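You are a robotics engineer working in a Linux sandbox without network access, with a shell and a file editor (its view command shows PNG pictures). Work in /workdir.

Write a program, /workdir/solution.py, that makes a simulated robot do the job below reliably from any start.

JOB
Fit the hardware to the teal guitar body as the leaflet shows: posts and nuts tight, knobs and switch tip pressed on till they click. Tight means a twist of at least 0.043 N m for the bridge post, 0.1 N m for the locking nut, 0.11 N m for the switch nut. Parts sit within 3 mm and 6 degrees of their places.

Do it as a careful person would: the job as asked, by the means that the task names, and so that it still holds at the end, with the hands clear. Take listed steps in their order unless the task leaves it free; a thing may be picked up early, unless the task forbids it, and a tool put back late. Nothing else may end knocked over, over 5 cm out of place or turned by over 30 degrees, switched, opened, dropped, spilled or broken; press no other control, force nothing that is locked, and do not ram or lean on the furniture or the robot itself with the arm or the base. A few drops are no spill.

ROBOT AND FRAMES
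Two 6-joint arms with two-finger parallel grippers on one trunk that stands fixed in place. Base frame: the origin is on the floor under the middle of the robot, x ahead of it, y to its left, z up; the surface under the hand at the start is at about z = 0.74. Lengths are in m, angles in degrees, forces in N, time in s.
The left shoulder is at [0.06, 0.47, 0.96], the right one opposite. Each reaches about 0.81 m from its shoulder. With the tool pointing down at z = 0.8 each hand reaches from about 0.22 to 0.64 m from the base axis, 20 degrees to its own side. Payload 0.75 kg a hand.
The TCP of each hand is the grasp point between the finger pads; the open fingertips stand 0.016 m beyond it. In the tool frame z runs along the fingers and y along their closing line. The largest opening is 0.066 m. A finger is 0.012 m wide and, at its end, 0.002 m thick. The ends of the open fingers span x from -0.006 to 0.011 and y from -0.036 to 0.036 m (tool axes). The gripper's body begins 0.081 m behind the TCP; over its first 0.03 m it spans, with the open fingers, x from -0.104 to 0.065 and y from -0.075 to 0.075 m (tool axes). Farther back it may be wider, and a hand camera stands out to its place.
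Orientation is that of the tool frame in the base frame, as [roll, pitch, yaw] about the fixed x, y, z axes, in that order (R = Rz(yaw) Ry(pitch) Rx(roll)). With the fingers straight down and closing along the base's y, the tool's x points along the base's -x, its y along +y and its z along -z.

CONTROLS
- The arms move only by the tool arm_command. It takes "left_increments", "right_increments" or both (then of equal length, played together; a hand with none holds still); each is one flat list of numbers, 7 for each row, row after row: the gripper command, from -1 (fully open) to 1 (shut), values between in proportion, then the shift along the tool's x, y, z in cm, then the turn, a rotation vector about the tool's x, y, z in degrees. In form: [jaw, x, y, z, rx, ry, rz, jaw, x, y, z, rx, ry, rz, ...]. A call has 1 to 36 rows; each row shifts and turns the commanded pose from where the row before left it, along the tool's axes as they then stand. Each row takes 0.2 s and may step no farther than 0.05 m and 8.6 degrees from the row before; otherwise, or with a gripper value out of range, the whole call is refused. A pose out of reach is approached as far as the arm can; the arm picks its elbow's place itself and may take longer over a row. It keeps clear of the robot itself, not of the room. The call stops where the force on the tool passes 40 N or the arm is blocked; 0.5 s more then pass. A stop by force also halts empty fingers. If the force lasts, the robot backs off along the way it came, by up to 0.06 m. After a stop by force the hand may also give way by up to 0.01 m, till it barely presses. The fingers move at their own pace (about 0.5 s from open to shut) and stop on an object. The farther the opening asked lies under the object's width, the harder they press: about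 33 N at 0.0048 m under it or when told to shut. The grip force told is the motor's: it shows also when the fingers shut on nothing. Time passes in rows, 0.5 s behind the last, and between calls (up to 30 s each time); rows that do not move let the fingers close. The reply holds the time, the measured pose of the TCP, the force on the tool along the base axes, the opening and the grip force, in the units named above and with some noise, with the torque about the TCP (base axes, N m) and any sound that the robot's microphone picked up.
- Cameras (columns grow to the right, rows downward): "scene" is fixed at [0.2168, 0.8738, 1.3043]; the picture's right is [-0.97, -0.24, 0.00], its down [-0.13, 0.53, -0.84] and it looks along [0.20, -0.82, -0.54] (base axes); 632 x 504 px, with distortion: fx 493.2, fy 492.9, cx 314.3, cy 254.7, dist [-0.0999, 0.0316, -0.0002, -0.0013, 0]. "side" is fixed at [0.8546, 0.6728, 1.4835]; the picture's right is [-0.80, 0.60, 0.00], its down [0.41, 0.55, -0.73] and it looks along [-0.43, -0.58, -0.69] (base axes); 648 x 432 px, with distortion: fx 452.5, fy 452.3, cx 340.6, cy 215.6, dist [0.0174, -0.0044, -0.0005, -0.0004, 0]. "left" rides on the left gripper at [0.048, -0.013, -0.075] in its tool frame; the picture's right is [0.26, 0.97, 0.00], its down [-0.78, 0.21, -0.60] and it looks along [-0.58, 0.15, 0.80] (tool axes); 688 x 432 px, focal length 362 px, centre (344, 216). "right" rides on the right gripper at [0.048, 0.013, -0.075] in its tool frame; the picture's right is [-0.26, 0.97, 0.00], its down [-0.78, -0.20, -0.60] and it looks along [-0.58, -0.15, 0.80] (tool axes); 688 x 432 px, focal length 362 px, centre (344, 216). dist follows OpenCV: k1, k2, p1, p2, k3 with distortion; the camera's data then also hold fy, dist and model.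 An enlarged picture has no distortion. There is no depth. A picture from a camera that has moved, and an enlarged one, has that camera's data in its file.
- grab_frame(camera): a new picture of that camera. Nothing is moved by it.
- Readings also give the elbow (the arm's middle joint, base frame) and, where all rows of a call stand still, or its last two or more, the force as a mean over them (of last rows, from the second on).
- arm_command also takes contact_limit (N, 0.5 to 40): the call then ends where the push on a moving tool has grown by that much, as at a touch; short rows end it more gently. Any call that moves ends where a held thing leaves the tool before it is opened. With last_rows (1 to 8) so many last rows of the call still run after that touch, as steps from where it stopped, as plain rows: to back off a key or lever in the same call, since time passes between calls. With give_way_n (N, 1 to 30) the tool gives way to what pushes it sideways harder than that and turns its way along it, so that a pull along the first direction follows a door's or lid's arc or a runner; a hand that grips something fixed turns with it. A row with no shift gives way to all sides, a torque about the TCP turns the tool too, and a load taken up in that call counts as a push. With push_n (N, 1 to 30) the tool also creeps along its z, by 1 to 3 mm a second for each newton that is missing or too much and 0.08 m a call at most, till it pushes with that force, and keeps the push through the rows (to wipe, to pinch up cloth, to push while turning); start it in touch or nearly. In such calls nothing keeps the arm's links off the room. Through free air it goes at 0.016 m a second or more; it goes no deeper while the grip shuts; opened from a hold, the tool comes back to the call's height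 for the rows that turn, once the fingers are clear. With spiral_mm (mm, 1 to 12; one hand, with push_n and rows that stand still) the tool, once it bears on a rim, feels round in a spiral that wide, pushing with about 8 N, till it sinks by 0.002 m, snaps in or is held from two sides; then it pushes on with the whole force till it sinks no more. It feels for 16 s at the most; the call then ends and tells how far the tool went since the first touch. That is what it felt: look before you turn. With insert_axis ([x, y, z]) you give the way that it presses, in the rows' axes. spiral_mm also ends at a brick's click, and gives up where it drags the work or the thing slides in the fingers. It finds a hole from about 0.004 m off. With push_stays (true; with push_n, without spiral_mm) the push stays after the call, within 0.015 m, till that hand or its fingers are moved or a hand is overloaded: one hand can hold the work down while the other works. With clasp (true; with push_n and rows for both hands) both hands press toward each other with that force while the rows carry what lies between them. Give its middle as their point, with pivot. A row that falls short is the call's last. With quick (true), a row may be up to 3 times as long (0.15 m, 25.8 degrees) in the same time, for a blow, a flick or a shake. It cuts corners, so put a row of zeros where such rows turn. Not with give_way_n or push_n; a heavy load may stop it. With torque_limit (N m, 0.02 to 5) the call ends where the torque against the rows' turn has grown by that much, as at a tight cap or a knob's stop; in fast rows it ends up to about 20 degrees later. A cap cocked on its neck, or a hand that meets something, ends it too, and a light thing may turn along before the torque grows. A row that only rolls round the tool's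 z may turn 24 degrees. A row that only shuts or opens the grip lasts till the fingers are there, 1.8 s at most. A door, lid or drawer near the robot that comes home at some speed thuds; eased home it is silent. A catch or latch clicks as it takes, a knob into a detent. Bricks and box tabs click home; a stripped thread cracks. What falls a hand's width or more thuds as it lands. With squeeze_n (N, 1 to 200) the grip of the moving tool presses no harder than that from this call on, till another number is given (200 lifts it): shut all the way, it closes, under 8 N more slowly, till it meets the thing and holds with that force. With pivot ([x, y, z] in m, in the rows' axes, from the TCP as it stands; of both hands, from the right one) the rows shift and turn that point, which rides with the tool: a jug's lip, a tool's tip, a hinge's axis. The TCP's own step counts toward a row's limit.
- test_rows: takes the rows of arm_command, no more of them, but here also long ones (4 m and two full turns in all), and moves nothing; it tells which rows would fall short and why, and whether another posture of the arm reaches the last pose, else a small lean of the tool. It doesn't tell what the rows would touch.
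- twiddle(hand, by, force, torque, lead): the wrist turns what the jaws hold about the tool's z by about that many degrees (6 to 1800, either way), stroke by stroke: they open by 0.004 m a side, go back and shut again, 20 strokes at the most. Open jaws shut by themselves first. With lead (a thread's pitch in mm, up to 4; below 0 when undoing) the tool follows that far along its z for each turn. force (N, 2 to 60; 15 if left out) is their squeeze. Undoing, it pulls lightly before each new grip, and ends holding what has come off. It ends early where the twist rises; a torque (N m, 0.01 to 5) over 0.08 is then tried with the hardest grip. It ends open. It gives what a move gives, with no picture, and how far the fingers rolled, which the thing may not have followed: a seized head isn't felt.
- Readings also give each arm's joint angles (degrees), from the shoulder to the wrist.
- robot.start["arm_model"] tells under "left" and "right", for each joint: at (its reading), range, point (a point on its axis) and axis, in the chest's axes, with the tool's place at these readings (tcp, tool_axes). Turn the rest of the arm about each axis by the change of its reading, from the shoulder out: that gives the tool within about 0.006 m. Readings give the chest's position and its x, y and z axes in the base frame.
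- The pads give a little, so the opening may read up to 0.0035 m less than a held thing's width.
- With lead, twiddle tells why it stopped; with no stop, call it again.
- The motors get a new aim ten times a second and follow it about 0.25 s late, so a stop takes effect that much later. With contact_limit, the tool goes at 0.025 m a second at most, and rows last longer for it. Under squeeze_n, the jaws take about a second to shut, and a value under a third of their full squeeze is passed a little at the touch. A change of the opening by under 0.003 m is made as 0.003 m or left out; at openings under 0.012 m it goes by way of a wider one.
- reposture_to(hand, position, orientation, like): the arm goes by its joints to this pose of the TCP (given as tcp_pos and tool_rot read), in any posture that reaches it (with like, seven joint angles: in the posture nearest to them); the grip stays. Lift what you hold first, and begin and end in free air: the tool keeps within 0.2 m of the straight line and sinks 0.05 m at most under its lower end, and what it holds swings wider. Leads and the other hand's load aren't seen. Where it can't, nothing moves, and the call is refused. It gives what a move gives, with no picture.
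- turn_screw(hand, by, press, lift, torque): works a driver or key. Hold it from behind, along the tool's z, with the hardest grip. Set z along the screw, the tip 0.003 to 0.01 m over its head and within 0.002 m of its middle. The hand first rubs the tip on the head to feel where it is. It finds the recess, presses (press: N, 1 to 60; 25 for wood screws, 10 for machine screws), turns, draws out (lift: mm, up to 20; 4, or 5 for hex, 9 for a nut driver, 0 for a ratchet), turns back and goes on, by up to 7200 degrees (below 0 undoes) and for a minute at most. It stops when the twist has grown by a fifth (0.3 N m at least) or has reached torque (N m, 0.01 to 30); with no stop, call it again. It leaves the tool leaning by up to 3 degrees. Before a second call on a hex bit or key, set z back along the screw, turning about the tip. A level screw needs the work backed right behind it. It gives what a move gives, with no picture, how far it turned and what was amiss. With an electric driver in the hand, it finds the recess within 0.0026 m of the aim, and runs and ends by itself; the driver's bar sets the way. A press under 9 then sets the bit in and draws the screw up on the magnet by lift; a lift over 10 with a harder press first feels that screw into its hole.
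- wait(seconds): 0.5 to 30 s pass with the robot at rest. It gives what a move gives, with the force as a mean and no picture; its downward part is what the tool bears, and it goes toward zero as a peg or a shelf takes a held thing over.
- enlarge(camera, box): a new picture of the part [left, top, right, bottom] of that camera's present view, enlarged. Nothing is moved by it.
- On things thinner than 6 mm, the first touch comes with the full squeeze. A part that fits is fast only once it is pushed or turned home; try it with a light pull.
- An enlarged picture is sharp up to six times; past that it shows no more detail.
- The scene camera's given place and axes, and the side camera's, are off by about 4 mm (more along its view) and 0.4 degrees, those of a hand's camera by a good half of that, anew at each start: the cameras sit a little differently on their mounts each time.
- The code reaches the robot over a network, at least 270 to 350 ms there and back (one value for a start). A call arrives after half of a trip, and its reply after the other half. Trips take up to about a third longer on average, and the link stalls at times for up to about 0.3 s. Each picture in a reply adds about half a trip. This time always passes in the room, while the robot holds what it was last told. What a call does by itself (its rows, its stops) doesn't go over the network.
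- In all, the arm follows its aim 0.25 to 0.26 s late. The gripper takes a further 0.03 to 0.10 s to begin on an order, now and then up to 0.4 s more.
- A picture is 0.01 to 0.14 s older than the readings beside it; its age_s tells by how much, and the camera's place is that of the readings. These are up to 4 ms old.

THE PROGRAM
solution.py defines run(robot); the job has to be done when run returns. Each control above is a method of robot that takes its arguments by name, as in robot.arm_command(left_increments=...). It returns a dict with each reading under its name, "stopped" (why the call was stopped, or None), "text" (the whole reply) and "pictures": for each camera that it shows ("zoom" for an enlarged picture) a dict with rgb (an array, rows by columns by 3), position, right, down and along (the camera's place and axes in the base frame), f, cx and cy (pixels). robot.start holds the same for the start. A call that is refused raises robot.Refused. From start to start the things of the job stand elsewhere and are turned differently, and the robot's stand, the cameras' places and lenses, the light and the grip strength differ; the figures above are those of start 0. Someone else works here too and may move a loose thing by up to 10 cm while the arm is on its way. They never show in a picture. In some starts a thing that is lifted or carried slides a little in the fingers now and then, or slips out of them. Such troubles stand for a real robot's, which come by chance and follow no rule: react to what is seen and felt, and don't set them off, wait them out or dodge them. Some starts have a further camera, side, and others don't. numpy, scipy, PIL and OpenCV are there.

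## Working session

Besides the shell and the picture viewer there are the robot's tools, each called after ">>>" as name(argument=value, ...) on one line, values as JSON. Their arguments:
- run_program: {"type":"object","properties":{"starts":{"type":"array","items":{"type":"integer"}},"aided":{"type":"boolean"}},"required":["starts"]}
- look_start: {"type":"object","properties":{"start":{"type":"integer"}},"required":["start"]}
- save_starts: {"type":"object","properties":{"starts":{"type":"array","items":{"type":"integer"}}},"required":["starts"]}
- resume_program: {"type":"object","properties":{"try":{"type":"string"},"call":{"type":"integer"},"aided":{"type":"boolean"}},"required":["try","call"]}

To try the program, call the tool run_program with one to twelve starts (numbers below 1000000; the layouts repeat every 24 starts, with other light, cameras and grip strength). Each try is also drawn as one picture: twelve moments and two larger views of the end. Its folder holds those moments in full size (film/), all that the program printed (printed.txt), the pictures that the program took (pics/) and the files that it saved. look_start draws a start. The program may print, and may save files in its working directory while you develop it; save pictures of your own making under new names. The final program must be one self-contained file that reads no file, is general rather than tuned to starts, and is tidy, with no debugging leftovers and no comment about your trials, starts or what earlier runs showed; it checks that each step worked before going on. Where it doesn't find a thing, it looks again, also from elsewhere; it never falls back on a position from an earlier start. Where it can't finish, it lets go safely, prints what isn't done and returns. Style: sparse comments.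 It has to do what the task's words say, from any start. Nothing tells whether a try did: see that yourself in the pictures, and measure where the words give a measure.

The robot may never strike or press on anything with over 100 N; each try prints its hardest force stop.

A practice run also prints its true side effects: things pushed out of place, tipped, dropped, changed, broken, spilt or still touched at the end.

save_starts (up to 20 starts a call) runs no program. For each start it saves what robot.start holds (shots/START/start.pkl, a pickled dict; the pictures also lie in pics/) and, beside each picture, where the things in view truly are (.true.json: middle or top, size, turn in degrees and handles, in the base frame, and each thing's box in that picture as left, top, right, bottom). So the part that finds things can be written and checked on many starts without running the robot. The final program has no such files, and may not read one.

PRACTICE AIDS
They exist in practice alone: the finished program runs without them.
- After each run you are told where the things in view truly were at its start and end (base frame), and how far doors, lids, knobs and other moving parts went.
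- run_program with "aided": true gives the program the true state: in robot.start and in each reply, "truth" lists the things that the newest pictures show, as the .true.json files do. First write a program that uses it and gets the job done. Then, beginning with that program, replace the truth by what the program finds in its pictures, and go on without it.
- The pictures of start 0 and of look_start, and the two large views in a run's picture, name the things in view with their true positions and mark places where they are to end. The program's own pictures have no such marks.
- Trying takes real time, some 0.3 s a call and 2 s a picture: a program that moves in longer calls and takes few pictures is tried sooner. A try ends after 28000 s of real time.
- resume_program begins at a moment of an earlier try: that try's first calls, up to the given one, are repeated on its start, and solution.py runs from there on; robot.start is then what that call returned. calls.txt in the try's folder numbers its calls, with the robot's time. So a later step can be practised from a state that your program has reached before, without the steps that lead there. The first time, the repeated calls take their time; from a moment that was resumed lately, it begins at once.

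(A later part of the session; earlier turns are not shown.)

```bash
cd /workdir && cat src/p7*.py
```

```text
# ---------------------------------------------------------------- finding the parts

def unexplained(world, chart, on_body):
    """Cells of the bench, or of the body, where nothing is known to lie."""
    outline = world.body @ (BODY_OUTLINE * MM)
    free = chart.inside(outline, -4 * MM) if on_body else ~chart.inside(outline, 0.004)
    for part in world.parts:
        if part.pose is not None:
            free &= ~chart.inside(footprint(part.kind.shape, part.pose), 4 * MM)
    free[:chart.index((world.front - 0.015, 0))[0]] = False
    return free


def find_flat(world, kind, pictures, z):
    """The best match for a flat part that lies at height z."""
    shape = kind.shape
    chart = Chart(z + shape.curves[0][0][2] * MM, 2 * MM, (0.2, -0.8), (0.88, 0.6)).gather(pictures)
    chart.tensor *= unexplained(world, chart, z > world.table + 0.03)[..., None]
    found = [(None, 0.)]
    for pose in chart.seek(Drawn(shape.curves[0]), z, 8, kind.turns):
        views = best_views(pictures, pose.p, 5)
        for shift in (0, -4 * MM, 4 * MM):
            ways = level_freedom(0.004, 0.0004, 3)
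            found.append(fit(views, shape, pose + pose.R[:, 0] * shift, ways, (2, 1.4, 1, 0.7, 0.5), 1.5 * MM)[:2])
        if max(match for _, match in found) > 0.5:
            break
    return max(found, key=lambda f: f[1])


def specks(world, pictures, on_body):
    """Places where something small may lie, the clearest first."""
    chart = Chart(world.body.p[2] + 6 * MM if on_body else world.mat.p[2] + 2 * MM, 1.5 * MM).gather(pictures)
    a, b, c = cv2.split(cv2.GaussianBlur(chart.tensor, (0, 0), 3.3))
    tall = cv2.dilate(cv2.morphologyEx(np.uint8(world.hull > world.table + 0.03), cv2.MORPH_OPEN, disc(5)), disc(3))
    free = unexplained(world, chart, on_body)
    if not on_body:
        free &= (cv2.resize(tall, chart.shape[::-1]) == 0) & ~chart.inside(world.body @ (BODY_OUTLINE * MM), 0.018)
    known = [pose @ (np.array(at) * MM) for pose, things in ((world.mat, MAT_SOLIDS), (world.body, FIXTURES)) for _, at in things]
    found = [chart.point(at) for at in peaks((a + c) / 2 - np.hypot((a - c) / 2, b), 6, 0.1) if free[at]]
    found = [X for X in found if min(norm((X - there)[:2]) for there in known) > 5 * MM]
    return [np.r_[X[:2], world.support(X) + 6 * MM] for X in found]


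def lying(shape, tilt, yaw):
    """The pose of a turned shape with its middle over the origin and its lowest point on the origin's level."""
    R = about(2, rad(yaw)) @ about(1, rad(tilt))
    middle = R @ UP * shape.height / 2
    return Pose((-middle[0], -middle[1], -(shape.corners @ R[2]).min()), R)


def any_way(shift, angle):
    return freedom(*[('shift', way, shift) for way in np.eye(3)], *[('turn', way, angle) for way in np.eye(3)])


def yaws_at(tilt, step):
    return np.linspace(0, 360, 1 + int(360 / step * np.sin(rad(tilt))), endpoint=False)


def attitudes(kind, grain):
    """All the ways in which a part may be turned, a few grains apart at its edges."""
    step = deg(2.2 * grain / kind.shape.radius)
    if kind.round:
        step, most = min(1.5 * step, 22.5), 180 / len(kind.sides)
        angles = [(yaw, tilt, 0) for tilt in np.linspace(0, most, 1 + round(most / step)) for yaw in yaws_at(tilt, step)]
    else:
        angles = itertools.product(np.arange(0, 360 / kind.turns, step), np.arange(-4, 5, 2) * step, (0, -25, 25, -60, 60, -90, 90, 180))
    return Rotation.from_euler('ZYX', list(angles), degrees=True).as_matrix()


def edge_volume(world, pictures, chart):
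    """Levels over a chart, and for eight directions how much of an edge the pictures agree on there that nothing known explains."""
    cells, heights = world.chart.index(chart.point(np.dstack(np.indices(chart.shape)))), world.with_parts(world.known)
    high, low = cv2.dilate(heights, disc(1 + chart.cell / MM))[cells], cv2.erode(heights, disc(3))[cells]
    plain = (high - low < 1.2 * MM) & (high < world.floor[cells] + MM)
    clear = (world.floor[cells] > world.table - 0.01) & (world.ground[cells] < high + 0.045)
    levels, layers = np.arange(low.min(), high.max() + 0.025, 1.5 * chart.cell), []
    for chart.z in levels:
        a, b, c = cv2.split(chart.gather(pictures).tensor)
        across = np.array([a * x * x + 2 * b * x * y + c * y * y for x, y, _ in heading(np.arange(8) * 22.5).tolist()])
        edges = np.maximum(3 * across - 2 * (a + c), 0)
        edges = (edges - cv2.blur(edges.mean(0), (9, 9))) * (plain | (chart.z > high + chart.cell)) * clear
        layers.append(np.int16(100 * edges - 5 - 30 * (chart.z < low - 2 * chart.cell)))
    return levels, np.stack(layers, 1)


def rummage(world, kind, pictures, X, reach):
    """Likely poses of a part within reach of X, however it may lie, from wide pictures; the best first."""
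    shape, cell = kind.shape, max(kind.shape.radius / 20, MM)
    chart = Chart(0, cell, X[:2] - reach - shape.radius, X[:2] + reach + shape.radius)
    levels, volume = edge_volume(world, pictures, chart)
    pad, turns, found = int(norm(shape.corners - kind.middle, axis=1).max() / cell) + 2, attitudes(kind, cell), []
    best, which = np.zeros((2, *volume.shape[1:]), np.int16)
    volume = np.pad(volume, [(0, 0)] + [(pad, pad)] * 3, constant_values=-10)
    windows = np.lib.stride_tricks.sliding_window_view(volume, best.shape, (1, 2, 3))
    for i, R in enumerate(turns):
        points, tangents = shape.edges(R[2] * 0.25, 3 * cell)
        points, tangents, total = (points - kind.middle) @ R.T, tangents @ R.T, np.zeros_like(best)
        taps = np.c_[np.round(-bearing(tangents) / 22.5) % 8, np.round(points / cell / (1, 1, 1.5))[:, [2, 0, 1]] + pad]
        taps = taps[abs(tangents[:, 2]) < 0.8].astype(int)
        taps = taps[np.unique(taps[:, [0, 2, 3]] // (2, 1, 1), axis=0, return_index=True)[1]]
        for tap in taps:
            total += windows[tuple(tap)]
        total = np.int16(total * np.float32(len(taps) ** -0.7))
        which[total > best] = i
        np.maximum(best, total, out=best)
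    for x, y in peaks(np.float32(best.max(0)), max(8 * MM, shape.radius / 2) / cell)[:16]:
        z = best[:, x, y].argmax()
        R, middle = turns[which[z, x, y]], np.r_[chart.point((x, y))[:2], levels[z]]
        if best_views(pictures, middle, 5):
            found.append(appraise(kind, best_views(pictures, middle, 5), Pose(middle - R @ kind.middle, R)))
    return [pose for _, pose in sorted(found, key=lambda f: -f[0])]


def guesses(shape, poses, pictures, X, reach, heights):
    """The poses, each at the place within reach of X and at one of the heights where it explains most edges; the best first."""
    grain, views, found = max(0.6 * MM, shape.radius / 42), [], []
    steps = np.arange(-reach, reach, grain)
    grid = np.stack(np.meshgrid(X[0] + steps, X[1] + steps, heights), -1).reshape(-1, 3)
    for picture in pictures:
        small = picture.shrunk(grain / picture.grain(X))
        shifts = np.round(small.project(grid) - small.project(X)).astype(int)
        r = min(abs(shifts).max(), 48)
        views.append((small, r, tuple(np.clip(shifts + r, 0, 2 * r).T[::-1])))
    for pose in poses:
        total = 0
        for small, r, cells in views:
            _, uv, n = outline_in(small, shape, pose + X, 2.5 * grain)
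            total = total + scores(small, uv, n, r)[cells] - 0.25 * len(uv)
        found.append((total.max(), pose + grid[total.argmax()]))
    return [pose for _, pose in sorted(found, key=lambda f: -f[0])]


def appraise(kind, pictures, pose):
    """Fits a pose to close-ups; gives its merit, which is about the length of edges in mm that it explains beyond chance, and itself."""
    slacks, step, chance = ((0.9, 0.6, 0.4, 0.3), MM, 0.4) if kind.round else ((2, 1.4, 1, 0.7, 0.5, 0.35), 1.5 * MM, 0.3)
    pose, match, _ = fit(pictures, kind.shape, pose, any_way(2 * MM, 10), slacks, step, pose @ kind.middle)
    return (match - chance) * np.mean([p.sees(outline_in(p, kind.shape, pose, MM)[0]).sum() for p in pictures]), pose


def best_of(kind, pictures, poses):
    found = [appraise(kind, pictures, pose) for pose in poses]
    found.append(appraise(kind, pictures, max(found, key=lambda f: f[0])[1] @ kind.over))
    return sorted(found, key=lambda f: -f[0])


def identify(world, kind, pictures, X):
    """Merits and poses of a small part that rests on the bench near X."""
    low = min(world.support(X + 0.022 * heading(a)) for a in range(0, 360, 30))
    high = max(world.support(X + 0.012 * heading(a)) for a in range(0, 360, 30))
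    uneven = 0 < high - low < 0.015
    levels = np.linspace(low, high, 6) if uneven else np.unique([low, world.support(X), high])
    poses = [lying(kind.shape, tilt, yaw) for tilt in {*kind.rests, *range(0, 181 * uneven, 15)} for yaw in yaws_at(tilt, 16)]
    return best_of(kind, pictures, guesses(kind.shape, poses, pictures, X, 0.015, levels)[:3])


def scrutinise(kind, pictures, pose):
    """Merits and poses of a part that lies near a pose, however it may be turned."""
    X, turns = pose @ kind.middle, attitudes(kind, 0.8 * MM) if kind.round else None
    if not kind.round:
        angles = itertools.product(np.add.outer(range(0, 360, 180 * kind.turns), (-4, 0, 4)).ravel(), (-7, 0, 7), range(0, 360, 18))
        turns = pose.R @ Rotation.from_euler('ZYX', list(angles), degrees=True).as_matrix()
    poses = [Pose(-R @ kind.middle, R) for R in turns]
    return best_of(kind, pictures, [pose] + guesses(kind.shape, poses, pictures, X, 0.014, X[2] + np.arange(-9, 10, 1.5) * MM)[:5])


def missing(world, kind=None):
    held = [arm.held for arm in world.bot.arms]
    return [p for p in world.parts if p.pose is None and p not in held and kind in (None, p.kind)]


def missing_small(world):
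    return list(dict.fromkeys(part.kind for part in missing(world) if part.kind.round))


def taken(world, X, margin):
    loose = [part for part in world.parts if part.pose is not None and part.kind.round and not part.fitted]
    return any(norm(part.middle() - X) < part.kind.shape.radius + margin for part in loose)


def assign(world, found):
    """Gives the missing parts the best of these (merit, pose, kind) that make sense."""
    for _, pose, kind in sorted(found, key=lambda f: -f[0]):
        middle = pose @ kind.middle
        mirage = sum(norm(middle - X) < 4 * MM for X in world.vain_grasps) > 2
        if missing(world, kind) and not mirage and not (kind.round and taken(world, middle, 0.)) and world.admits(kind.shape, pose):
            part = min(missing(world, kind), key=lambda part: 1 if part.last is None else norm(part.middle(part.last) - middle))
            part.pose = pose + UP * max(world.table - (pose @ kind.shape.corners)[:, 2].min(), 0)
            world.clear_away(kind.shape, pose)
    world.build(world.body, world.mat)


def examine(world, spots):
    """Takes a close look at these places and assigns the small parts that show there."""
    views = [(X, pictures) for X, pictures in zip(spots, close_ups(world, spots, 0.027)) if pictures]
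    assign(world, [(merit, pose, kind) for X, pictures in views for kind in missing_small(world)
                   for merit, pose in identify(world, kind, pictures, X) if merit > 4])
    assign(world, [(merit, pose, kind) for X, pictures in views if not taken(world, X, 8 * MM) for kind in missing_small(world)
                   for merit, pose in scrutinise(kind, pictures, Pose(X - kind.middle)) if merit > kind.sure])


def hunt(world, pictures, near=None):
    """Seeks all missing parts in wide pictures."""
    for part in missing(world):
        for z in () if part.kind.round else np.array([14 * MM] * (part.kind is GUARDS) + [0, BODY_DEPTH]) + world.table:
            pose, match = find_flat(world, part.kind, pictures, z)
            if match > 0.4 and part.last is not None:
                assign(world, inspect(world, part.kind, pose))
            elif match > 0.4:
                part.pose = pose
                world.clear_away(part.kind.shape, pose)
                if abs(z - world.table - 14 * MM) < MM:
                    world.stand = pose
            if part.pose is not None:
                break
    world.build(world.body, world.mat)
    small = lambda: sum(part.kind.round for part in missing(world))
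    spots = specks(world, pictures, False) + specks(world, pictures, True) if small() else []
    if near is None:
        spots.sort(key=lambda X: not -0.13 < (world.mat.inv @ X)[1] < 0.2 or X[2] > world.table + 0.03)
    else:
        spots = [X for X in spots if norm(X - near) < 0.2]
        spots.sort(key=lambda X: norm(X - near) > 0.12)
    for _ in range(5):
        spots, batch = [X for X in spots if not taken(world, X, 8 * MM)], []
        for X in spots:
            if len(batch) < small() + 2 and all(norm(X - other) > 0.02 for other in batch):
                batch.append(X)
        if not batch or not small():
            break
        examine(world, batch)
        spots = [X for X in spots if min(norm(X - other) for other in batch) > 0.008]


def inspect(world, kind, pose):
    """Looks from three sides for a part near a pose; assigns it if it shows clearly, and gives the fainter finds."""
    pictures = close_ups(world, [pose @ kind.middle], kind.shape.radius + 0.016)[0]
    found = scrutinise(kind, pictures, pose) if pictures else ()
    found = [(merit, pose, kind) for merit, pose in found if merit > (0.25 if kind.round else 0.45) * kind.sure]
    assign(world, [f for f in found if f[0] > kind.sure])
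    return found


def search(world, part):
    """Finds a lost part: where it was last seen, round there, then all over the bench."""
    bot, kind, faint, part.just_seen = world.bot, part.kind, [], True
    if part.last is not None:
        X = part.middle(part.last)
        if world.admits(kind.shape, part.last):
            faint += inspect(world, kind, part.last)
        X[2] = world.support(X) + 6 * MM
        if part.pose is None:
            arm, around = bot.nearer(X), [X + 0.08 * heading(a) for a in range(0, 360, 60)] + [X]
            pictures = [arm.look() for _ in visit(arm, around, 0.02, 5, (0.22, 0.3), world.obstacles(), stops=9)]
            for pose in rummage(world, kind, pictures, X, 0.115)[:3]:
                faint += inspect(world, kind, pose)
                if part.pose is not None:
                    return
            assign(world, faint)
            hunt(world, pictures, X)
    if part.pose is None:
        for arm in bot.arms:
            travel(arm, PARK, world.obstacles())
        hunt(world, sweep(bot.left) + sweep(bot.right))
    if part.pose is None:
        world.vain_grasps.clear()
        raise Trouble('the %s is nowhere to be seen' % kind.name)


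def follow_body(world, arm):
    """Finds the body anew, as it may have been pushed; what lies on it goes along."""
    old = world.body
    targets = old @ (np.array(STUDS + POTS[::3] + GUARD_PINS + SWITCHES) * MM)
    pictures = [arm.look() for _ in visit(arm, targets, 0.04, 2, (0.22, 0.3), world.obstacles(), stops=4)]
    new = Chart(old.p[2], 4 * MM, old.p[:2] - 0.38, old.p[:2] + 0.38).gather(pictures).seek(BODY, old.p[2], 1)[0]
    new, match, _ = fit(pictures, BODY, new, level_freedom(0.005, 0, 2), (4, 3, 2, 1.4, 1, 0.7, 0.5), 1.5 * MM)
    world.body_checked = True
    if match > 0.3 and norm(new @ old.inv @ targets - targets, axis=1).max() > 3 * MM:
        for part in world.parts:
            if part.pose is not None and world.support(part.middle()) > world.table + 0.03:
                part.pose = new @ old.inv @ part.pose
        world.build(new, world.mat)


def take_bearings(world, prior):
    """Calibrates both arms finely on close-ups of the fixtures."""
    marks = [(0, shape, at) for shape, at in FIXTURES] + [(1, shape, at) for shape, at in MAT_MARKS]
    poses, pictures, sightings = (world.body, world.mat), [], []
    targets = [poses[thing] @ (np.array(at) * MM + UP * 5 * MM) for thing, _, at in marks]
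    halves = [0.045 if shape is CAVITY else 0.024 for _, shape, _ in marks]
    for arm in world.bot.arms:
        for chosen in visit(arm, targets, halves, 3, (0.12, 0.19), world.obstacles(), 3, 10):
            for k in chosen:
                (thing, shape, at), picture = marks[k], arm.look(targets[k], halves[k])
                seen = sighting(picture, shape, at, poses[thing])
                if seen:
                    picture.rgb, picture.levels = None, {}
                    pictures.append(picture)
                    sightings.append((thing, *seen))
    require(len(sightings) > 20, 'the fixtures of the body do not show')
    poses, miss = calibrate_finely(world.bot.arms, pictures, sightings, poses, prior)
    require(miss < MM, 'the cameras do not agree')
    world.build(*poses)


def survey(bot):
    for arm in bot.arms:
        arm.reset()
        arm.move([PARK])
    pictures = sweep(bot.left) + sweep(bot.right)
    prior, top = calibrate_roughly(bot.arms, pictures), BENCH + BODY_DEPTH
    things = [(shape, Chart(z, cell).gather(pictures).seek(shape, z, 1)[0]) for shape, z, cell in ((BODY, top, 4 * MM), (MAT, BENCH + MAT_DEPTH, 3 * MM))]
    world = World(bot, *calibrate_on(bot.arms, pictures, things, top, prior, (5, 4, 3, 2, 1.5, 1, 0.7, 0.5)), pictures)
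    take_bearings(world, prior)
    counts = {GUARDS: 1, RINGS: 2, PICKUPS: 2, TAILPIECES: 1, BRIDGES: 1, POSTS: 2, SPACERS: 2, NUTS: 2, KNOBS: 4, TIPS: 1}
    world.parts = [Part(kind) for kind, count in counts.items() for _ in range(count)]
    world.parts += [Part(kind, world.mat @ Pose(np.array(at) * MM)) for kind, (_, at) in zip((WASHERS, SWITCH_NUTS), MAT_MARKS[2:])]
    hunt(world, [picture.arm.place_picture(picture) for picture in pictures])
    return world
```

```bash
cd /workdir && cat dev/lg.sh; cat dev/off.py; cat dev/ov.py; cat dev/state.py; cat dev/devrun.py
```

```text
#!/bin/bash
# lg.sh RUN from to  (call numbers)
awk -v a=$2 -v b=$3 '{n=substr($1,2)+0} n>=a && n<=b' /workdir/runs/$1/out.txt | grep -v "${4:-stops so far: [0-9]*$\|nudge\|revolve\|travel\|let_go\| sink\| put \| pick \|set_down\|set_yaw}" | sed 's/ turn \[[^]]*\] F/ F/; s/ lead \[.*//; s/  */ /g; s/tilt /t/g; s/yaw /y/g' | cut -c1-200
import sys,pickle,glob,cv2,time,numpy as np
np.set_printoptions(precision=2,suppress=True,linewidth=200)
for f in sorted(glob.glob('/workdir/src/p*.py')): exec(compile(open(f).read(),f,'exec'))
class Fake: pass
def fakebot(n):
    r=Fake(); r.start=pickle.load(open(f'/workdir/shots/{n}/start.pkl','rb')); return Bot(r)
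def shots(run,only=None):
    out=[]
    for i,s in enumerate(pickle.load(open(run+'/shots.pkl','rb'))):
        if only and not any(o in s['name'] for o in only): continue
        f=glob.glob('%s/s%03d_*'%(run,i))[0]
        p=Picture(cv2.imread(f)[:,:,::-1].copy(),s['f'],s['c'],Pose(s['p'],s['R'])); p.i=i
        p.__dict__.update({k:v for k,v in s.items() if k not in('p','R','tool')})
        if 'tool' in s:
            p.tool=Pose(*s['tool']); p.fingers=s.get('fingers') or [(p.pose.inv@p.tool)@c for c in finger_hulls(p.opening)]
        out.append(p)
    return out
def draw(pic,shape=None,pose=None,im=None,col=(0,255,0),step=.6e-3,text=None):
    if im is None: im=np.ascontiguousarray(pic.rgb[:,:,::-1]).astype(np.uint8)
    if shape is not None:
        for u in outline_in(pic,shape,pose,step)[1]:
            if abs(u).max()<3000: cv2.circle(im,(int(u[0]*16),int(u[1]*16)),14,col,-1,cv2.LINE_AA,4)
    if text: cv2.putText(im,text,(125,20),0,.6,(0,255,255),2)
    return im
def grid(ims,cols,s=1,crop=0,out='/workdir/pics/t.png'):
    ims=[i[:,crop:i.shape[1]-crop] for i in ims]
    if s!=1: ims=[cv2.resize(i,None,fx=s,fy=s,interpolation=cv2.INTER_AREA) for i in ims]
    h=max(i.shape[0] for i in ims); w=max(i.shape[1] for i in ims)
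    ims=[np.pad(i,((0,h-i.shape[0]),(0,w-i.shape[1]),(0,0))) for i in ims]
    while len(ims)%cols: ims.append(ims[0]*0)
    cv2.imwrite(out,np.vstack([np.hstack(ims[i:i+cols]) for i in range(0,len(ims),cols)]))
def rect(pic,O,a,b,ea,eb,k=16,step=2):
    xs=np.arange(-ea,ea,1/k); ys=np.arange(eb[1],eb[0],-1/k)
    P=O+xs[None,:,None]*a/1000+ys[:,None,None]*b/1000
    im=cv2.remap(pic.rgb[:,:,::-1],pic.project(P).astype(np.float32),None,cv2.INTER_LINEAR); g=im.copy()
    for x in range(-int(ea//step)*step,int(ea)+1,step):
        u=int((x+ea)*k); cv2.line(g,(u,0),(u,len(ys)),(0,255,0) if x%(5*step) else (0,0,255)); cv2.putText(im,str(x),(u-5,10),0,.33,(255,255,0))
    for y in range(-int(-eb[0]//step)*step,int(eb[1])+1,step):
        v=int((eb[1]-y)*k); cv2.line(g,(0,v),(len(xs),v),(0,255,0) if y%(5*step) else (0,0,255)); cv2.putText(im,str(y),(0,v+3),0,.33,(255,255,0))
    im=cv2.addWeighted(im,.8,g,.2,0); cv2.putText(im,getattr(pic,'name',''),(30,len(ys)-5),0,.5,(0,255,255)); return im
def tri(pics,uvs):
    A=np.zeros((3,3));b=np.zeros(3)
    for p,uv in zip(pics,uvs):
        d=unit(p.ray(uv)); M=np.eye(3)-np.outer(d,d); A+=M;b+=M@p.pose.p
    return np.linalg.solve(A,b)
def side(pic,O,ea=12,eb=(-6,20),**k):
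    d=unit((O-pic.pose.p)*[1,1,0]); return rect(pic,np.array(O),np.cross(d,UP),UP,ea,eb,**k)
def survey_of(run,n=None,only=['wide']):
    n=int(run.split('start')[-1]) if n is None else n
    b=fakebot(n%24); P=shots(run,only)
    for p in P: p.arm=b.left if p.side=='left' else b.right; p.arm.place_picture(p)
    return b,P
def calibrated(run):
    b,P=survey_of(run)
    for a,c in zip(b.arms,pickle.load(open(run+'/cal.pkl','rb'))[0]): a.offset,a.mount=c[:6],c[6:]
    for p in P: p.arm.place_picture(p)
    return b,P
def mosaic(P,z,cell=.001,slant=45,**k):
    ch=Chart(z,cell,**k); A=np.array([np.where(ch.shown(p,slant)[...,None]>0,ch.warp(p,p.rgb),np.nan) for p in P],np.float16)
    import warnings; warnings.simplefilter('ignore')
    out=np.zeros(A.shape[1:],np.uint8)
    for i in range(0,len(out),50): out[i:i+50]=np.nan_to_num(np.nanmedian(A[:,i:i+50].astype(np.float32),0))
    return ch,out
def topview(ch,im,step=.05):
    im=np.ascontiguousarray(im[::-1,::-1,::-1]); H,W=im.shape[:2]
    for x in np.arange(.0,1,step):
        r=int(H-1-(x-ch.low[0])/ch.cell); cv2.line(im,(0,r),(12,r),(0,255,0)); cv2.putText(im,'%.2f'%x,(14,r+4),0,.4,(0,255,0))
    for y in np.arange(-.8,.8,step):
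        c=int(W-1-(y-ch.low[1])/ch.cell); cv2.line(im,(c,0),(c,12),(0,255,0)); cv2.putText(im,'%.2f'%y,(c-14,24),0,.35,(0,255,0))
    return im
import json
def truth(n):
    T={}
    for f in glob.glob('/workdir/shots/%d/pics/*.true.json'%(n%24)):
        for t in json.load(open(f))['things']: T[t['name'],tuple(t['centre'])]=t
    return list(T.values())
def known(n):
    run='runs/013_start%d'%n; b,P=calibrated(run); c=pickle.load(open(run+'/cal.pkl','rb')); return b,P,Pose(*c[1]),Pose(*c[2])
def surveyed(run,only=None):
    n=int(run.split('start')[-1]); b=fakebot(n%24); c=pickle.load(open(run+'/cal.pkl','rb'))
    for a,v in zip(b.arms,c[0]): a.offset,a.mount=v[:6],v[6:]
    P=shots(run,only)
    for p in P: p.arm=b.left if p.side=='left' else b.right; p.arm.place_picture(p)
    return b,P,Pose(*c[1]),Pose(*c[2]),c
def finely(run,use=None):
    b,P,G,M,c=surveyed(run); S=[];Q=[]
    for p in P:
        if p.name.startswith('mark') and int(p.name[4:])<17:
            k=int(p.name[4:]); t=int(k>=13); s=sighting(p,*(FIXTURES+MAT_MARKS)[k],(G,M)[t])
            if s: S.append((t,*s)); Q.append(p)
    (G,M),miss=calibrate_finely(b.arms,Q,S,(G,M),c[3]); print('miss',miss/MM,len(S))
    for p in P: p.arm.place_picture(p)
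    return b,P,G,M,c,S,Q
def plan_view(P,pose,z,x=(-200,200),y=(-280,200),k=2,n=5):
    xs=np.arange(*x,1/k); ys=np.arange(y[1],y[0],-1/k); X=pose@(np.dstack([*np.meshgrid(xs,ys),np.full((len(ys),len(xs)),z)])*MM)
    A=[];W=[]
    for p in P:
        uv=p.project(X).astype(np.float32); ok=cv2.remap(p.free(),uv,None,cv2.INTER_NEAREST)>0
        if ok.any(): A.append(cv2.remap(p.rgb[:,:,::-1],uv,None,cv2.INTER_LINEAR)); W.append((ok*unit(p.pose.p-X)[...,2]).astype(np.float32))
    A=np.array(A); o=np.argsort(-np.array(W),0)[:n]
    im=np.median(np.take_along_axis(A,o[...,None],0),0); im=np.uint8(np.clip(255*(im/255)**.6,0,255)).copy()
    for v in range(x[0],x[1],20): u=int((v-x[0])*k); cv2.line(im,(u,0),(u,8),(0,255,0)); cv2.putText(im,str(v),(u-12,20),0,.33,(0,255,0))
    for v in range(y[0],y[1],20): u=int((y[1]-v)*k); cv2.line(im,(0,u),(8,u),(0,255,0)); cv2.putText(im,str(v),(10,u+4),0,.33,(0,255,0))
    return im
KINDS={k.name:k for k in (POSTS,SPACERS,NUTS,KNOBS,TIPS,WASHERS,SWITCH_NUTS,TAILPIECES,BRIDGES,PICKUPS,RINGS,GUARDS)}
exec(open('/workdir/dev/state.py').read())
def world_of(run,call=None):
    run='/workdir/runs/'+run; n=int(run.split('start')[-1]); b=fakebot(n%24)
    return load_state(b,open(run+('/state_%d.bin'%call if call else '/state.bin'),'rb').read())
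def log_of(run): return pickle.load(open('/workdir/runs/'+run+'/log.pkl','rb'))
def truth_at(L,call,name=''):
    return [(t['name'],t['centre'],t['size'],t['yaw'],t['tilt']) for t in L[call-1]['r'].get('truth',[]) if name in t['name']]
# ov.py RUN cols scale idx...   (idx 'n' raw with r suffix)
exec(open('/workdir/dev/off.py').read())
def shape_of(n): return Above(shape_of(n[0]),n[1]) if isinstance(n,tuple) else globals()[n]
def load_shot(run,i):
    s=pickle.load(open(run+'/shots.pkl','rb'))[i]; f=glob.glob('%s/s%03d_*'%(run,i))[0]
    p=Picture(cv2.imread(f)[:,:,::-1].copy(),s['f'],s['c'],Pose(s['p'],s['R'])); p.__dict__.update({k:v for k,v in s.items() if k not in('p','R','tool')}); p.tool=Pose(*s['tool']); return p
if __name__=='__main__':
    run='/workdir/runs/'+sys.argv[1]; ims=[]
    for a in sys.argv[4:]:
        i=int(a.rstrip('r')); p=load_shot(run,i); im=draw(p); im=np.uint8(255*(im/255)**.7); t=''
        if p.__dict__.get('fits') and not a.endswith('r'):
            f=max(p.fits,key=lambda f:f[3]); t='%.2f %.2f'%(f[3],f[4])
            if f[0]: draw(p,shape_of(f[0]),Pose(f[1],f[2]),im,step=1.2e-3)
            cs,_=cv2.findContours(p.free(),cv2.RETR_LIST,cv2.CHAIN_APPROX_SIMPLE); cv2.drawContours(im,cs,-1,(255,0,255),1)
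        cv2.putText(im,'%d %s %s'%(i,p.name,t),(5,20),0,.7,(0,255,255),2); ims.append(im)
    grid(ims,int(sys.argv[2]),float(sys.argv[3]))
import base64, zlib
def save_state(w):
    P = lambda p: None if p is None else (p.p, p.R)
    arms = w.bot.arms
    return zlib.compress(pickle.dumps(dict(cal=[np.r_[a.offset, a.mount] for a in arms], body=P(w.body), mat=P(w.mat), hull=w.hull, front=w.front, stand=P(w.stand),
        parts=[(p.kind.name, P(p.pose), P(p.grip), P(p.last), p.fitted, p.moved) for p in w.parts], more=[(p.pinch, p.width, p.askew, p.turned) for p in w.parts], held=[w.parts.index(a.held) if a.held else None for a in arms], jaw=[a.jaw for a in arms], aim=[a.aim for a in arms], bias=[a.bias for a in arms])))
def load_state(bot, blob):
    d = pickle.loads(zlib.decompress(blob)); P = lambda p: Pose(*p) if isinstance(p, tuple) else None
    kinds = {k.name: k for k in globals().values() if isinstance(k, Kind)}
    w = World.__new__(World); w.body_checked = False; w.vain_grasps = []; w.bot, w.chart, w.hull, w.front, w.parts = bot, Chart(0, MM), d['hull'], d['front'], []
    for name, pose, grip, last, fitted, moved in d['parts']:
        p = Part(kinds[name], P(pose)); p.grip, p.last, p.fitted, p.moved = P(grip), P(last), fitted, moved; w.parts.append(p)
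    for p, m in zip(w.parts, d.get('more', ())): p.pinch, p.width, p.askew, p.turned = m
    w.stand = P(d['stand']) if 'stand' in d else [p.pose for p in w.parts if p.kind is GUARDS][0]
    for a, c, h in zip(bot.arms, d['cal'], d['held']): a.offset, a.mount, a.held = c[:6], c[6:], None if h is None else w.parts[h]
    w.build(P(d['body']), P(d['mat'])); w.saved = d
    return w

# ---- dev harness
import pickle, time, traceback
np.set_printoptions(precision=2, suppress=True, linewidth=200)
CAL = {18: ([0.23,0.35,-0.19,0.05,0.00,-2.76,1.92,-0.90,0.45,-0.06,-0.17,0.08],[0.26,0.06,0.08,-1.54,0.74,0.15,5.41,1.06,-2.84,0.08,0.02,0.01])}
OUT = open('out.txt', 'w')
SHOTS, LOG = [], []
NOW = [0., 0]
def say(*a):
    print('[%d %.0fs]' % (NOW[1], NOW[0]), *a, file=OUT, flush=True)
def setcal(b, n):
    for arm, c in zip(b.arms, CAL[n]):
        arm.offset = rad(c[:6]); arm.mount = np.r_[np.array(c[6:9]) / 1000, rad(c[9:])]
def keep(name, pic, **kw):
    cv2.imwrite('s%03d_%s.jpg' % (len(SHOTS), name), pic.rgb[:, :, ::-1], [cv2.IMWRITE_JPEG_QUALITY, 97])
    SHOTS.append(dict(name=name, p=pic.pose.p, R=pic.pose.R, f=pic.f, c=pic.c, q=pic.q, side=pic.arm.side, opening=pic.opening, tool=(pic.tool.p, pic.tool.R), call=NOW[1], fingers=pic.fingers, **kw))
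    return pic
_call = Bot.call
def call(self, name, **kw):
    aims = [a.aim.copy() for a in self.arms]
    r = _call(self, name, **kw)
    NOW[1] += 1
    NOW[0] = r.get('clock', NOW[0])
    LOG.append(dict(name=name, kw=kw, r={k: v for k, v in r.items() if k not in ('pictures',)}, aims=aims, qs=[a.q.copy() for a in self.arms], n=NOW[1]))
    extra = [l for l in r.get('text', '').split('\n') if l and not l.startswith(('clock', 'left_', 'right_', 'chest', 'truth')) and 'joints allow' not in l]
    if extra and name not in ('enlarge', 'grab_frame'): say('   >>', name, ' | '.join(extra)[:400])
    return r
Bot.call = call
def dump():
    pickle.dump(LOG, open('log.pkl', 'wb')); pickle.dump(SHOTS, open('shots.pkl', 'wb'))
def run(robot):
    try:
        main(robot)
    except Exception:
        say(traceback.format_exc())
    finally:
        dump()
```

```bash
cd /workdir && for s in 28 40 69 71 63; do echo "=== $s"; awk '/=====/{exit} {print}' runs/031_start$s/out.txt | grep -vE "travel" | cut -c1-420; done
```

```text
=== 28
[159 248s]   take_bearings 125s  
[211 336s]       assign 30 top [('knob', 104), ('knob', 90)] -> [('bridge post', 'P[570.6 209.9 747.6] tilt 89.4 yaw 16.1'), ('bridge post', 'P[360.4 211.6 747.7] tilt 88.8 yaw -0.3'), ('spacer', 'P[257.1 179.6 743.8] tilt 0.6 yaw 0.2'), ('spacer', 'P[269.  362.3 744.3] tilt 1.3 yaw -119.9'), ('locking nut', 'P[503.8 216.4 745.8] tilt 0.9 yaw 0.2'), ('locking nut', 'P[517.7 375.6 755.9] tilt 2.8 yaw -120.2'), ('knob'
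[211 336s]       assign 0 top [] -> []
[211 336s]     examine 88s  
[211 336s]   hunt 88s  
[211 336s] finger guard (array([ 551.85, -350.53,  755.12]), 0)
[211 336s] pickup ring (array([ 327.49, -526.89,  743.36]), 0)
[211 336s] pickup ring (array([ 322.31, -394.91,  743.6 ]), 0)
[211 336s] pickup (array([ 418.16, -306.32,  752.22]), 0)
[211 336s] pickup (array([ 299.01, -296.52,  752.36]), 0)
[211 336s] tailpiece (array([ 420.76, -535.18,  746.55]), 0)
[211 336s] bridge (array([ 516.93, -494.67,  743.61]), 0)
[211 336s] bridge post (array([570.58, 209.93, 747.62]), 89)
[211 336s] bridge post (array([360.43, 211.61, 747.74]), 89)
[211 336s] spacer (array([257.05, 179.59, 743.77]), 1)
[211 336s] spacer (array([268.99, 362.32, 744.29]), 1)
[211 336s] locking nut (array([503.81, 216.4 , 745.81]), 1)
[211 336s] locking nut (array([517.7 , 375.6 , 755.89]), 3)
[211 336s] knob (array([343.72, 296.38, 757.37]), 1)
[211 336s] knob (array([464.26, 360.88, 757.49]), 1)
[211 336s] knob (array([695.38, 336.04, 747.41]), 0)
[211 336s] knob (array([382.6 , 443.65, 747.38]), 174)
[211 336s] switch tip (array([690.21, 287.4 , 744.86]), 89)
[211 336s] switch washer (array([439.48, 260.42, 758.84]), 0)
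[211 336s] switch nut (array([497.48, 260.15, 760.94]), 0)
=== 40
[157 254s]   take_bearings 127s  
[206 338s]       assign 22 top [('knob', 112), ('knob', 104)] -> [('bridge post', 'P[616.1 436.2 757.4] tilt 90.0 yaw -137.7'), ('bridge post', 'P[675.6 348.6 748.3] tilt 91.4 yaw -10.5'), ('spacer', 'P[382.9 324.4 754.3] tilt 0.9 yaw -0.0'), ('spacer', 'P[345.8 392.1 754.2] tilt 3.1 yaw 0.6'), ('locking nut', 'P[325.8 303.2 746.8] tilt 2.4 yaw 0.0'), ('knob', 'P[599.7 358.  757.1] tilt 0.0 yaw -3.2'), ('knob', 'P[58
[206 338s]       assign 0 top [] -> []
[206 338s]     examine 84s  
[221 382s]       assign 0 top [] -> []
[221 382s]       assign 0 top [] -> []
[221 382s]     examine 44s  
[237 416s]       assign 0 top [] -> []
[237 416s]       assign 0 top [] -> []
[237 416s]     examine 34s  
[246 436s]       assign 0 top [] -> []
[246 436s]       assign 0 top [] -> []
[246 436s]     examine 21s  
[255 453s]       assign 0 top [] -> []
[255 453s]       assign 0 top [] -> []
[255 453s]     examine 16s  
[255 453s]   hunt 199s  
[255 453s] finger guard (array([ 605.96, -303.66,  755.62]), 0)
[255 453s] pickup ring (array([ 328.13, -275.88,  744.6 ]), 0)
[255 453s] pickup ring (array([ 487.39, -283.02,  745.18]), 0)
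[255 453s] pickup (array([ 397.78, -241.78,  754.14]), 0)
[255 453s] pickup (array([ 517.93, -399.23,  753.16]), 0)
[255 453s] tailpiece None
[255 453s] bridge (array([ 689.37, -333.95,  744.62]), 0)
[255 453s] bridge post (array([616.09, 436.16, 757.42]), 90)
[255 453s] bridge post (array([675.58, 348.61, 748.25]), 91)
[255 453s] spacer (array([382.89, 324.35, 754.33]), 1)
[255 453s] spacer (array([345.83, 392.14, 754.17]), 3)
[255 453s] locking nut (array([325.83, 303.22, 746.78]), 2)
[255 453s] locking nut None
[255 453s] knob (array([599.75, 358.05, 757.07]), 0)
[255 453s] knob (array([589.32, 307.38, 756.96]), 0)
[255 453s] knob (array([434.27, 392.42, 757.24]), 0)
[255 453s] knob (array([304.55, 390.52, 748.09]), 1)
[255 453s] switch tip (array([674.17, 298.16, 745.16]), 88)
[255 453s] switch washer (array([486.56, 312.4 , 758.88]), 0)
[255 453s] switch nut (array([544.56, 311.98, 760.98]), 0)
=== 69
[160 241s]   take_bearings 121s  
[213 332s]       assign 27 top [('knob', 96), ('knob', 95)] -> [('bridge post', 'P[278.1 366.  748.3] tilt 90.0 yaw -3.4'), ('bridge post', 'P[455.1 348.8 758.7] tilt 91.0 yaw -83.5'), ('spacer', 'P[519.1 169.5 745.1] tilt 0.8 yaw 0.1'), ('spacer', 'P[390.9 259.3 754.9] tilt 0.5 yaw 0.0'), ('locking nut', 'P[262.8 238.7 746.2] tilt 178.3 yaw -179.9'), ('locking nut', 'P[695.2 262.5 747.3] tilt 0.6 yaw 0.1'), ('knob',
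[213 332s]       assign 0 top [] -> []
[213 332s]     examine 91s  
[213 332s]   hunt 91s  
[213 332s] finger guard (array([ 538.41, -363.11,  756.15]), 0)
[213 332s] pickup ring (array([ 361.02, -430.53,  743.83]), 0)
[213 332s] pickup ring (array([ 422.02, -342.22,  744.55]), 0)
[213 332s] pickup (array([ 565.89, -565.92,  753.36]), 0)
[213 332s] pickup (array([ 318.68, -504.83,  753.64]), 0)
[213 332s] tailpiece None
[213 332s] bridge (array([ 292.76, -334.28,  744.95]), 0)
[213 332s] bridge post (array([278.1 , 366.01, 748.25]), 90)
[213 332s] bridge post (array([455.1 , 348.77, 758.72]), 91)
[213 332s] spacer (array([519.08, 169.49, 745.08]), 1)
[213 332s] spacer (array([390.9 , 259.28, 754.9 ]), 0)
[213 332s] locking nut (array([262.83, 238.7 , 746.21]), 178)
[213 332s] locking nut (array([695.18, 262.46, 747.29]), 1)
[213 332s] knob (array([261.48, 170.86, 747.43]), 0)
[213 332s] knob (array([261.85, 279.38, 747.55]), 0)
[213 332s] knob (array([575.06, 364.16, 755.1 ]), 40)
[213 332s] knob (array([560.7 , 278.63, 758.94]), 0)
[213 332s] switch tip (array([315.34, 189.93, 754.99]), 87)
[213 332s] switch washer (array([430.35, 216.59, 759.71]), 0)
[213 332s] switch nut (array([488.35, 216.93, 761.81]), 0)
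=== 71
[152 243s]   take_bearings 118s  
[202 323s]       assign 26 top [('knob', 100), ('knob', 69)] -> [('bridge post', 'P[313.  346.7 747.8] tilt 91.3 yaw -177.6'), ('bridge post', 'P[321.6 444.6 747. ] tilt 122.7 yaw -66.2'), ('spacer', 'P[596.3 444.8 753.2] tilt 0.4 yaw -0.1'), ('spacer', 'P[560.2 481.9 753.4] tilt 0.7 yaw -0.0'), ('locking nut', 'P[305.8 392.2 746. ] tilt 0.9 yaw -0.1'), ('knob', 'P[401.7 322.3 751.9] tilt 28.3 yaw -89.6'), ('knob', '
[202 323s]       assign 2 top [('knob', 69), ('knob', 69)] -> [('knob', 'P[361.9 511.6 753.2] tilt 35.0 yaw 100.1')]
[202 323s]     examine 80s  
[214 356s]       assign 0 top [] -> []
[214 356s]       assign 0 top [] -> []
[214 356s]     examine 32s  
[229 387s]       assign 0 top [] -> []
[229 387s]       assign 0 top [] -> []
[229 387s]     examine 31s  
[245 417s]       assign 0 top [] -> []
[245 417s]       assign 0 top [] -> []
[245 417s]     examine 30s  
[261 448s]       assign 0 top [] -> []
[261 448s]       assign 0 top [] -> []
[261 448s]     examine 31s  
[261 448s]   hunt 205s  
[261 448s] finger guard (array([ 641.07, -296.21,  755.63]), 0)
[261 448s] pickup ring (array([ 460.43, -301.4 ,  744.16]), 0)
[261 448s] pickup ring (array([ 469.04, -207.94,  744.02]), 0)
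[261 448s] pickup (array([ 366.95, -235.65,  752.85]), 0)
[261 448s] pickup (array([ 377.62, -388.17,  752.46]), 0)
[261 448s] tailpiece (array([ 528.43, -380.07,  746.89]), 0)
[261 448s] bridge (array([ 344.35, -306.46,  744.4 ]), 0)
[261 448s] bridge post (array([312.98, 346.68, 747.8 ]), 91)
[261 448s] bridge post (array([321.61, 444.56, 747.05]), 123)
[261 448s] spacer (array([596.3 , 444.78, 753.24]), 0)
[261 448s] spacer (array([560.25, 481.88, 753.4 ]), 1)
[261 448s] locking nut (array([305.82, 392.2 , 746.01]), 1)
[261 448s] locking nut None
[261 448s] knob (array([401.69, 322.34, 751.92]), 28)
[261 448s] knob (array([407.37, 431.6 , 757.2 ]), 2)
[261 448s] knob (array([450.37, 426.28, 757.35]), 0)
[261 448s] knob (array([361.93, 511.62, 753.16]), 35)
[261 448s] switch tip (array([682.79, 459.17, 744.66]), 89)
[261 448s] switch washer (array([484.33, 362.43, 758.68]), 0)
[261 448s] switch nut (array([542.33, 362.3 , 760.78]), 0)
=== 63
[160 248s]   take_bearings 126s  
[212 338s]       assign 17 top [('knob', 74), ('knob', 74)] -> [('bridge post', 'P[292.1 110.7 747.4] tilt 89.8 yaw 33.8'), ('bridge post', 'P[319.8 287.9 747.3] tilt 88.7 yaw -157.4'), ('spacer', 'P[518.4 332.7 751. ] tilt 0.5 yaw 0.0'), ('locking nut', 'P[588.1 289.3 752.9] tilt 0.3 yaw -0.3'), ('knob', 'P[296.3 358.9 746.4] tilt 0.2 yaw -0.3'), ('knob', 'P[593.4 351.2 754.5] tilt 0.2 yaw 0.1'), ('knob', 'P[423.6 2
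[212 338s]       assign 0 top [] -> []
[212 338s]     examine 90s  
[228 384s]       assign 0 top [] -> []
[228 384s]       assign 0 top [] -> []
[228 384s]     examine 46s  
[245 427s]       assign 4 top [('spacer', 54), ('spacer', 51)] -> [('spacer', 'P[309.7  51.  743.7] tilt 1.0 yaw -0.1')]
[245 427s]       assign 0 top [] -> []
[245 427s]     examine 43s  
[257 467s]       assign 0 top [] -> []
[257 467s]       assign 0 top [] -> []
[257 467s]     examine 40s  
[267 489s]       assign 0 top [] -> []
[267 489s]       assign 0 top [] -> []
[267 489s]     examine 21s  
[267 489s]   hunt 241s  
[267 489s] finger guard (array([ 602.03, -417.93,  753.96]), 0)
[267 489s] pickup ring (array([ 508.29, -337.63,  742.69]), 0)
[267 489s] pickup ring (array([ 501.68, -411.89,  742.92]), 0)
[267 489s] pickup (array([ 404.55, -429.01,  752.03]), 0)
[267 489s] pickup (array([ 394.09, -336.76,  752.73]), 0)
[267 489s] tailpiece (array([ 721.24, -368.37,  745.72]), 0)
[267 489s] bridge (array([ 407.16, -566.7 ,  743.04]), 0)
[267 489s] bridge post (array([292.05, 110.75, 747.42]), 90)
[267 489s] bridge post (array([319.81, 287.87, 747.31]), 89)
[267 489s] spacer (array([518.42, 332.74, 751.  ]), 1)
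[267 489s] spacer (array([309.74,  51.02, 743.68]), 1)
[267 489s] locking nut (array([588.15, 289.28, 752.94]), 0)
[267 489s] locking nut None
[267 489s] knob (array([296.33, 358.92, 746.39]), 0)
[267 489s] knob (array([593.4 , 351.22, 754.53]), 0)
[267 489s] knob (array([423.61, 244.1 , 754.76]), 1)
[267 489s] knob (array([364.28, 351.76, 755.67]), 1)
[267 489s] switch tip (array([659.92, 251.33, 744.08]), 89)
[267 489s] switch washer (array([481.  , 216.79, 757.53]), 0)
[267 489s] switch nut (array([539.  , 217.48, 759.63]), 0)
```

```bash
cd /workdir && sed -n 1,75p src/p5*.py | head -70; sed -n 350,420p src/p1*.py
```

```text
# ---------------------------------------------------------------- plan views

class Chart:
    """A grid on a level over the bench; rows run along x and columns along y."""

    def __init__(self, z, cell, low=(0.1, -0.9), high=(0.9, 0.752)):
        self.z, self.cell, self.low = z, cell, np.array(low)
        self.shape = tuple(np.round((np.array(high) - low) / cell).astype(int))

    def point(self, index):
        xy = self.low + np.asarray(index) * self.cell
        return np.concatenate([xy, np.full_like(xy[..., :1], self.z)], -1)

    def index(self, X):
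        cells = np.round((np.asarray(X)[..., :2] - self.low) / self.cell).astype(int)
        return np.clip(cells[..., 0], 0, self.shape[0] - 1), np.clip(cells[..., 1], 0, self.shape[1] - 1)

    def inside(self, curve, margin=0.):
        corners = [np.stack(self.index(curve)[::-1], 1).astype(np.int32)]
        mask = cv2.fillPoly(np.zeros(self.shape, np.uint8), corners, 1)
        return cv2.polylines(mask, corners, True, int(margin >= 0), 1 + int(2 * abs(margin) / self.cell)) > 0

    def warp(self, picture, image):
        K = np.array([[picture.f, 0, picture.c[0]], [0, picture.f, picture.c[1]], [0, 0, 1]])
        frame = np.c_[(0, self.cell, 0), (self.cell, 0, 0), self.point((0, 0)) - picture.pose.p]
        return cv2.warpPerspective(image, K @ picture.pose.R.T @ frame, self.shape[::-1], flags=cv2.INTER_LINEAR | cv2.WARP_INVERSE_MAP)

    def steepness(self, picture):
        """For each cell the cosine of the angle that the picture sees it under, or 0."""
        x, y = (self.low[k] + np.arange(self.shape[k], dtype=np.float32) * self.cell - picture.pose.p[k] for k in (0, 1))
        x, y, z = x[:, None], y[None], self.z - picture.pose.p[2]
        ahead = x * picture.pose.axis[0] + y * picture.pose.axis[1] + z * picture.pose.axis[2] > 0
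        return np.float32(max(-z, 0) / np.sqrt(x * x + y * y + z * z) * ahead * (self.warp(picture, picture.free() * 255) > 250))

    def gather(self, pictures):
        """Sums up the edges that the pictures show on this level."""
        total, weights = np.zeros((*self.shape, 3), np.float32), np.full(self.shape, 0.01, np.float32)
        for picture in pictures:
            weight = cv2.erode(self.steepness(picture), np.ones((5, 5))) ** 6
            if weight.max() > 0.01:
                small = picture.shrunk(self.cell / 1.5 / MM)
                tensor = gradients(cv2.GaussianBlur(self.warp(small, small.rgb), (0, 0), 0.5))
                total += tensor * (weight / (tensor[..., 0] + tensor[..., 2] + 30))[..., None]
                weights += weight
        self.tensor = total / weights[..., None]
        return self

    def seek(self, shape, z, count, turns=1):
        """The best level poses for a shape with that many equal turns, from the gathered edges."""
        points, tangents = shape.edges(UP, 2.5 * self.cell)
        reach = int(norm(points, axis=1).max() / self.cell) + 2
        maps = [edge_strength(self.tensor, np.cos(a), np.sin(a)) for a in np.arange(12) * np.pi / 12]
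        clutter = cv2.blur(np.mean(maps, 0).astype(np.float32), (9, 9))
        maps = [np.pad(np.float32(m - clutter), reach) for m in maps]
        best, yaws = np.zeros((2, *self.shape), np.float32)
        for yaw in np.arange(0, 2 * np.pi / turns, 1.6 / reach):
            total, R = np.zeros(self.shape, np.float32), about(2, yaw)
            kinds = np.round(-bearing(tangents @ R.T) / 15).astype(int) % 12
            for k, (i, j, _) in zip(kinds, np.round(points @ R.T / self.cell).astype(int) + reach):
                total += maps[k][i:i + self.shape[0], j:j + self.shape[1]]
            yaws[total > best] = yaw
            best = np.maximum(best, total)
        return [Pose((*self.point(at)[:2], z), about(2, yaws[at])) for at in peaks(best, reach // 3)[:count]]


def peaks(score, radius, least=0.):
    found = np.argwhere((score >= cv2.dilate(score, disc(radius))) & (score > least))
    return sorted(map(tuple, found), key=lambda at: -score[at])
        follow = np.vstack([np.eye(3), -np.linalg.solve(J[3:, 3:], J[3:, :3])])
        J = self.leverage(self.q, point)
        weight = (np.eye(3) - np.outer(way, way)) / (0.3 * MM) + np.outer(way, way) / give
        down, up = self.lags(self.q)[:, :3]
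        lead = np.clip((self.aim - self.q)[:3], down, up)
        steps, best = np.arange(-60, 61) / 60 * (rad(2.2) + 4 * norm(shift)), np.zeros(3)
        for joints in ([0], [1, 2], [0], [1, 2]):
            aims = np.tile(best, (len(steps) ** len(joints), 1))
            aims[:, joints] = np.stack(np.meshgrid(*[steps] * len(joints)), -1).reshape(-1, len(joints))
            dq = aims @ follow.T
            dq[:, :3] = lead + aims - np.clip(lead + aims, down, up)
            doubt = (aims - dq[:, :3]) / (up - down) * (0.3 + 1.2 * (dq[:, :3] != 0))
            best = aims[(np.sum(((dq @ J.T - shift) @ weight) ** 2, 1) + np.sum(doubt ** 2 * (0.5, 4, 1.5), 1)).argmin()]
        if best.any():
            before, aim = self.q, self.inverse(Pose(self.forward(self.aim + follow @ best).p, self.forward(self.aim).R))
            require(not self.play(np.linspace(self.aim, aim, 3 + int(norm(shift) / (3 * MM)))[1:])['stopped'], 'the hand was stopped')
            self.learn(before, gain)

    def grip(self, opening, **options):
        return self.play([opening, self.aim], **options)

    def look(self, at=None, half=0., at_load=False):
        """A picture from the hand camera, enlarged to half a height of half round the point at."""
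        if at is None:
            data = self.bot.call('grab_frame', camera=self.side)['pictures'][self.side]
        else:
            c = (self.tool() @ self.eye()).inv @ at
            c[2] = max(c[2], 0.03)
            h = np.clip(half * 362 / c[2], 36, 215)
            w = h * 688 / 432
            u, v = np.clip(344 + 362 * c[0] / c[2], w, 688 - w), np.clip(216 + 362 * c[1] / c[2], h, 432 - h)
            box = [float(x) for x in (u - w, v - h, u + w, v + h)]
            data = self.bot.call('enlarge', camera=self.side, box=box)['pictures']['zoom']
        self.q = self.inverse(camera_pose(data) @ self.lens.inv)
        picture = Picture(data['rgb'], data['f'], (data['cx'] - 0.5, data['cy'] - 0.5), None)
        picture.arm, picture.q, picture.opening, picture.fingers = self, self.q.copy(), self.opening, self.masks(not at_load)
        return self.place_picture(picture)

    def place_picture(self, picture):
        picture.tool = self.tool(picture.q)
        picture.pose = picture.tool @ self.eye()
        return picture

    def masks(self, load=True):
        """Corners of what stands in the camera's view, in its frame."""
        return [self.eye().inv @ corners for corners in finger_hulls(self.opening) + self.load() * load]

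    def load(self):
        return [self.held.grip @ self.held.kind.shape.corners] if self.held else []


def camera_pose(data):
    return Pose(data['position'], square(np.array([data['right'], data['down'], data['along']]).T))


class Bot:
    def __init__(self, robot):
        self.robot, self.calls, self.clicks = robot, 0, 0
        self.left, self.right = self.arms = Arm(self, 'left'), Arm(self, 'right')

    def call(self, name, **arguments):
        reply = getattr(self.robot, name)(**arguments)
        self.calls += 1
        self.clicks += any(sound in reply.get('text', '').partition('heard')[2] for sound in ('snap', 'click'))
        if 'clock' in reply:
            for arm in self.arms:
                arm.read(reply)
        return reply

    def nearer(self, X):
        return min(self.arms, key=lambda arm: norm(X - arm.shoulder))
```

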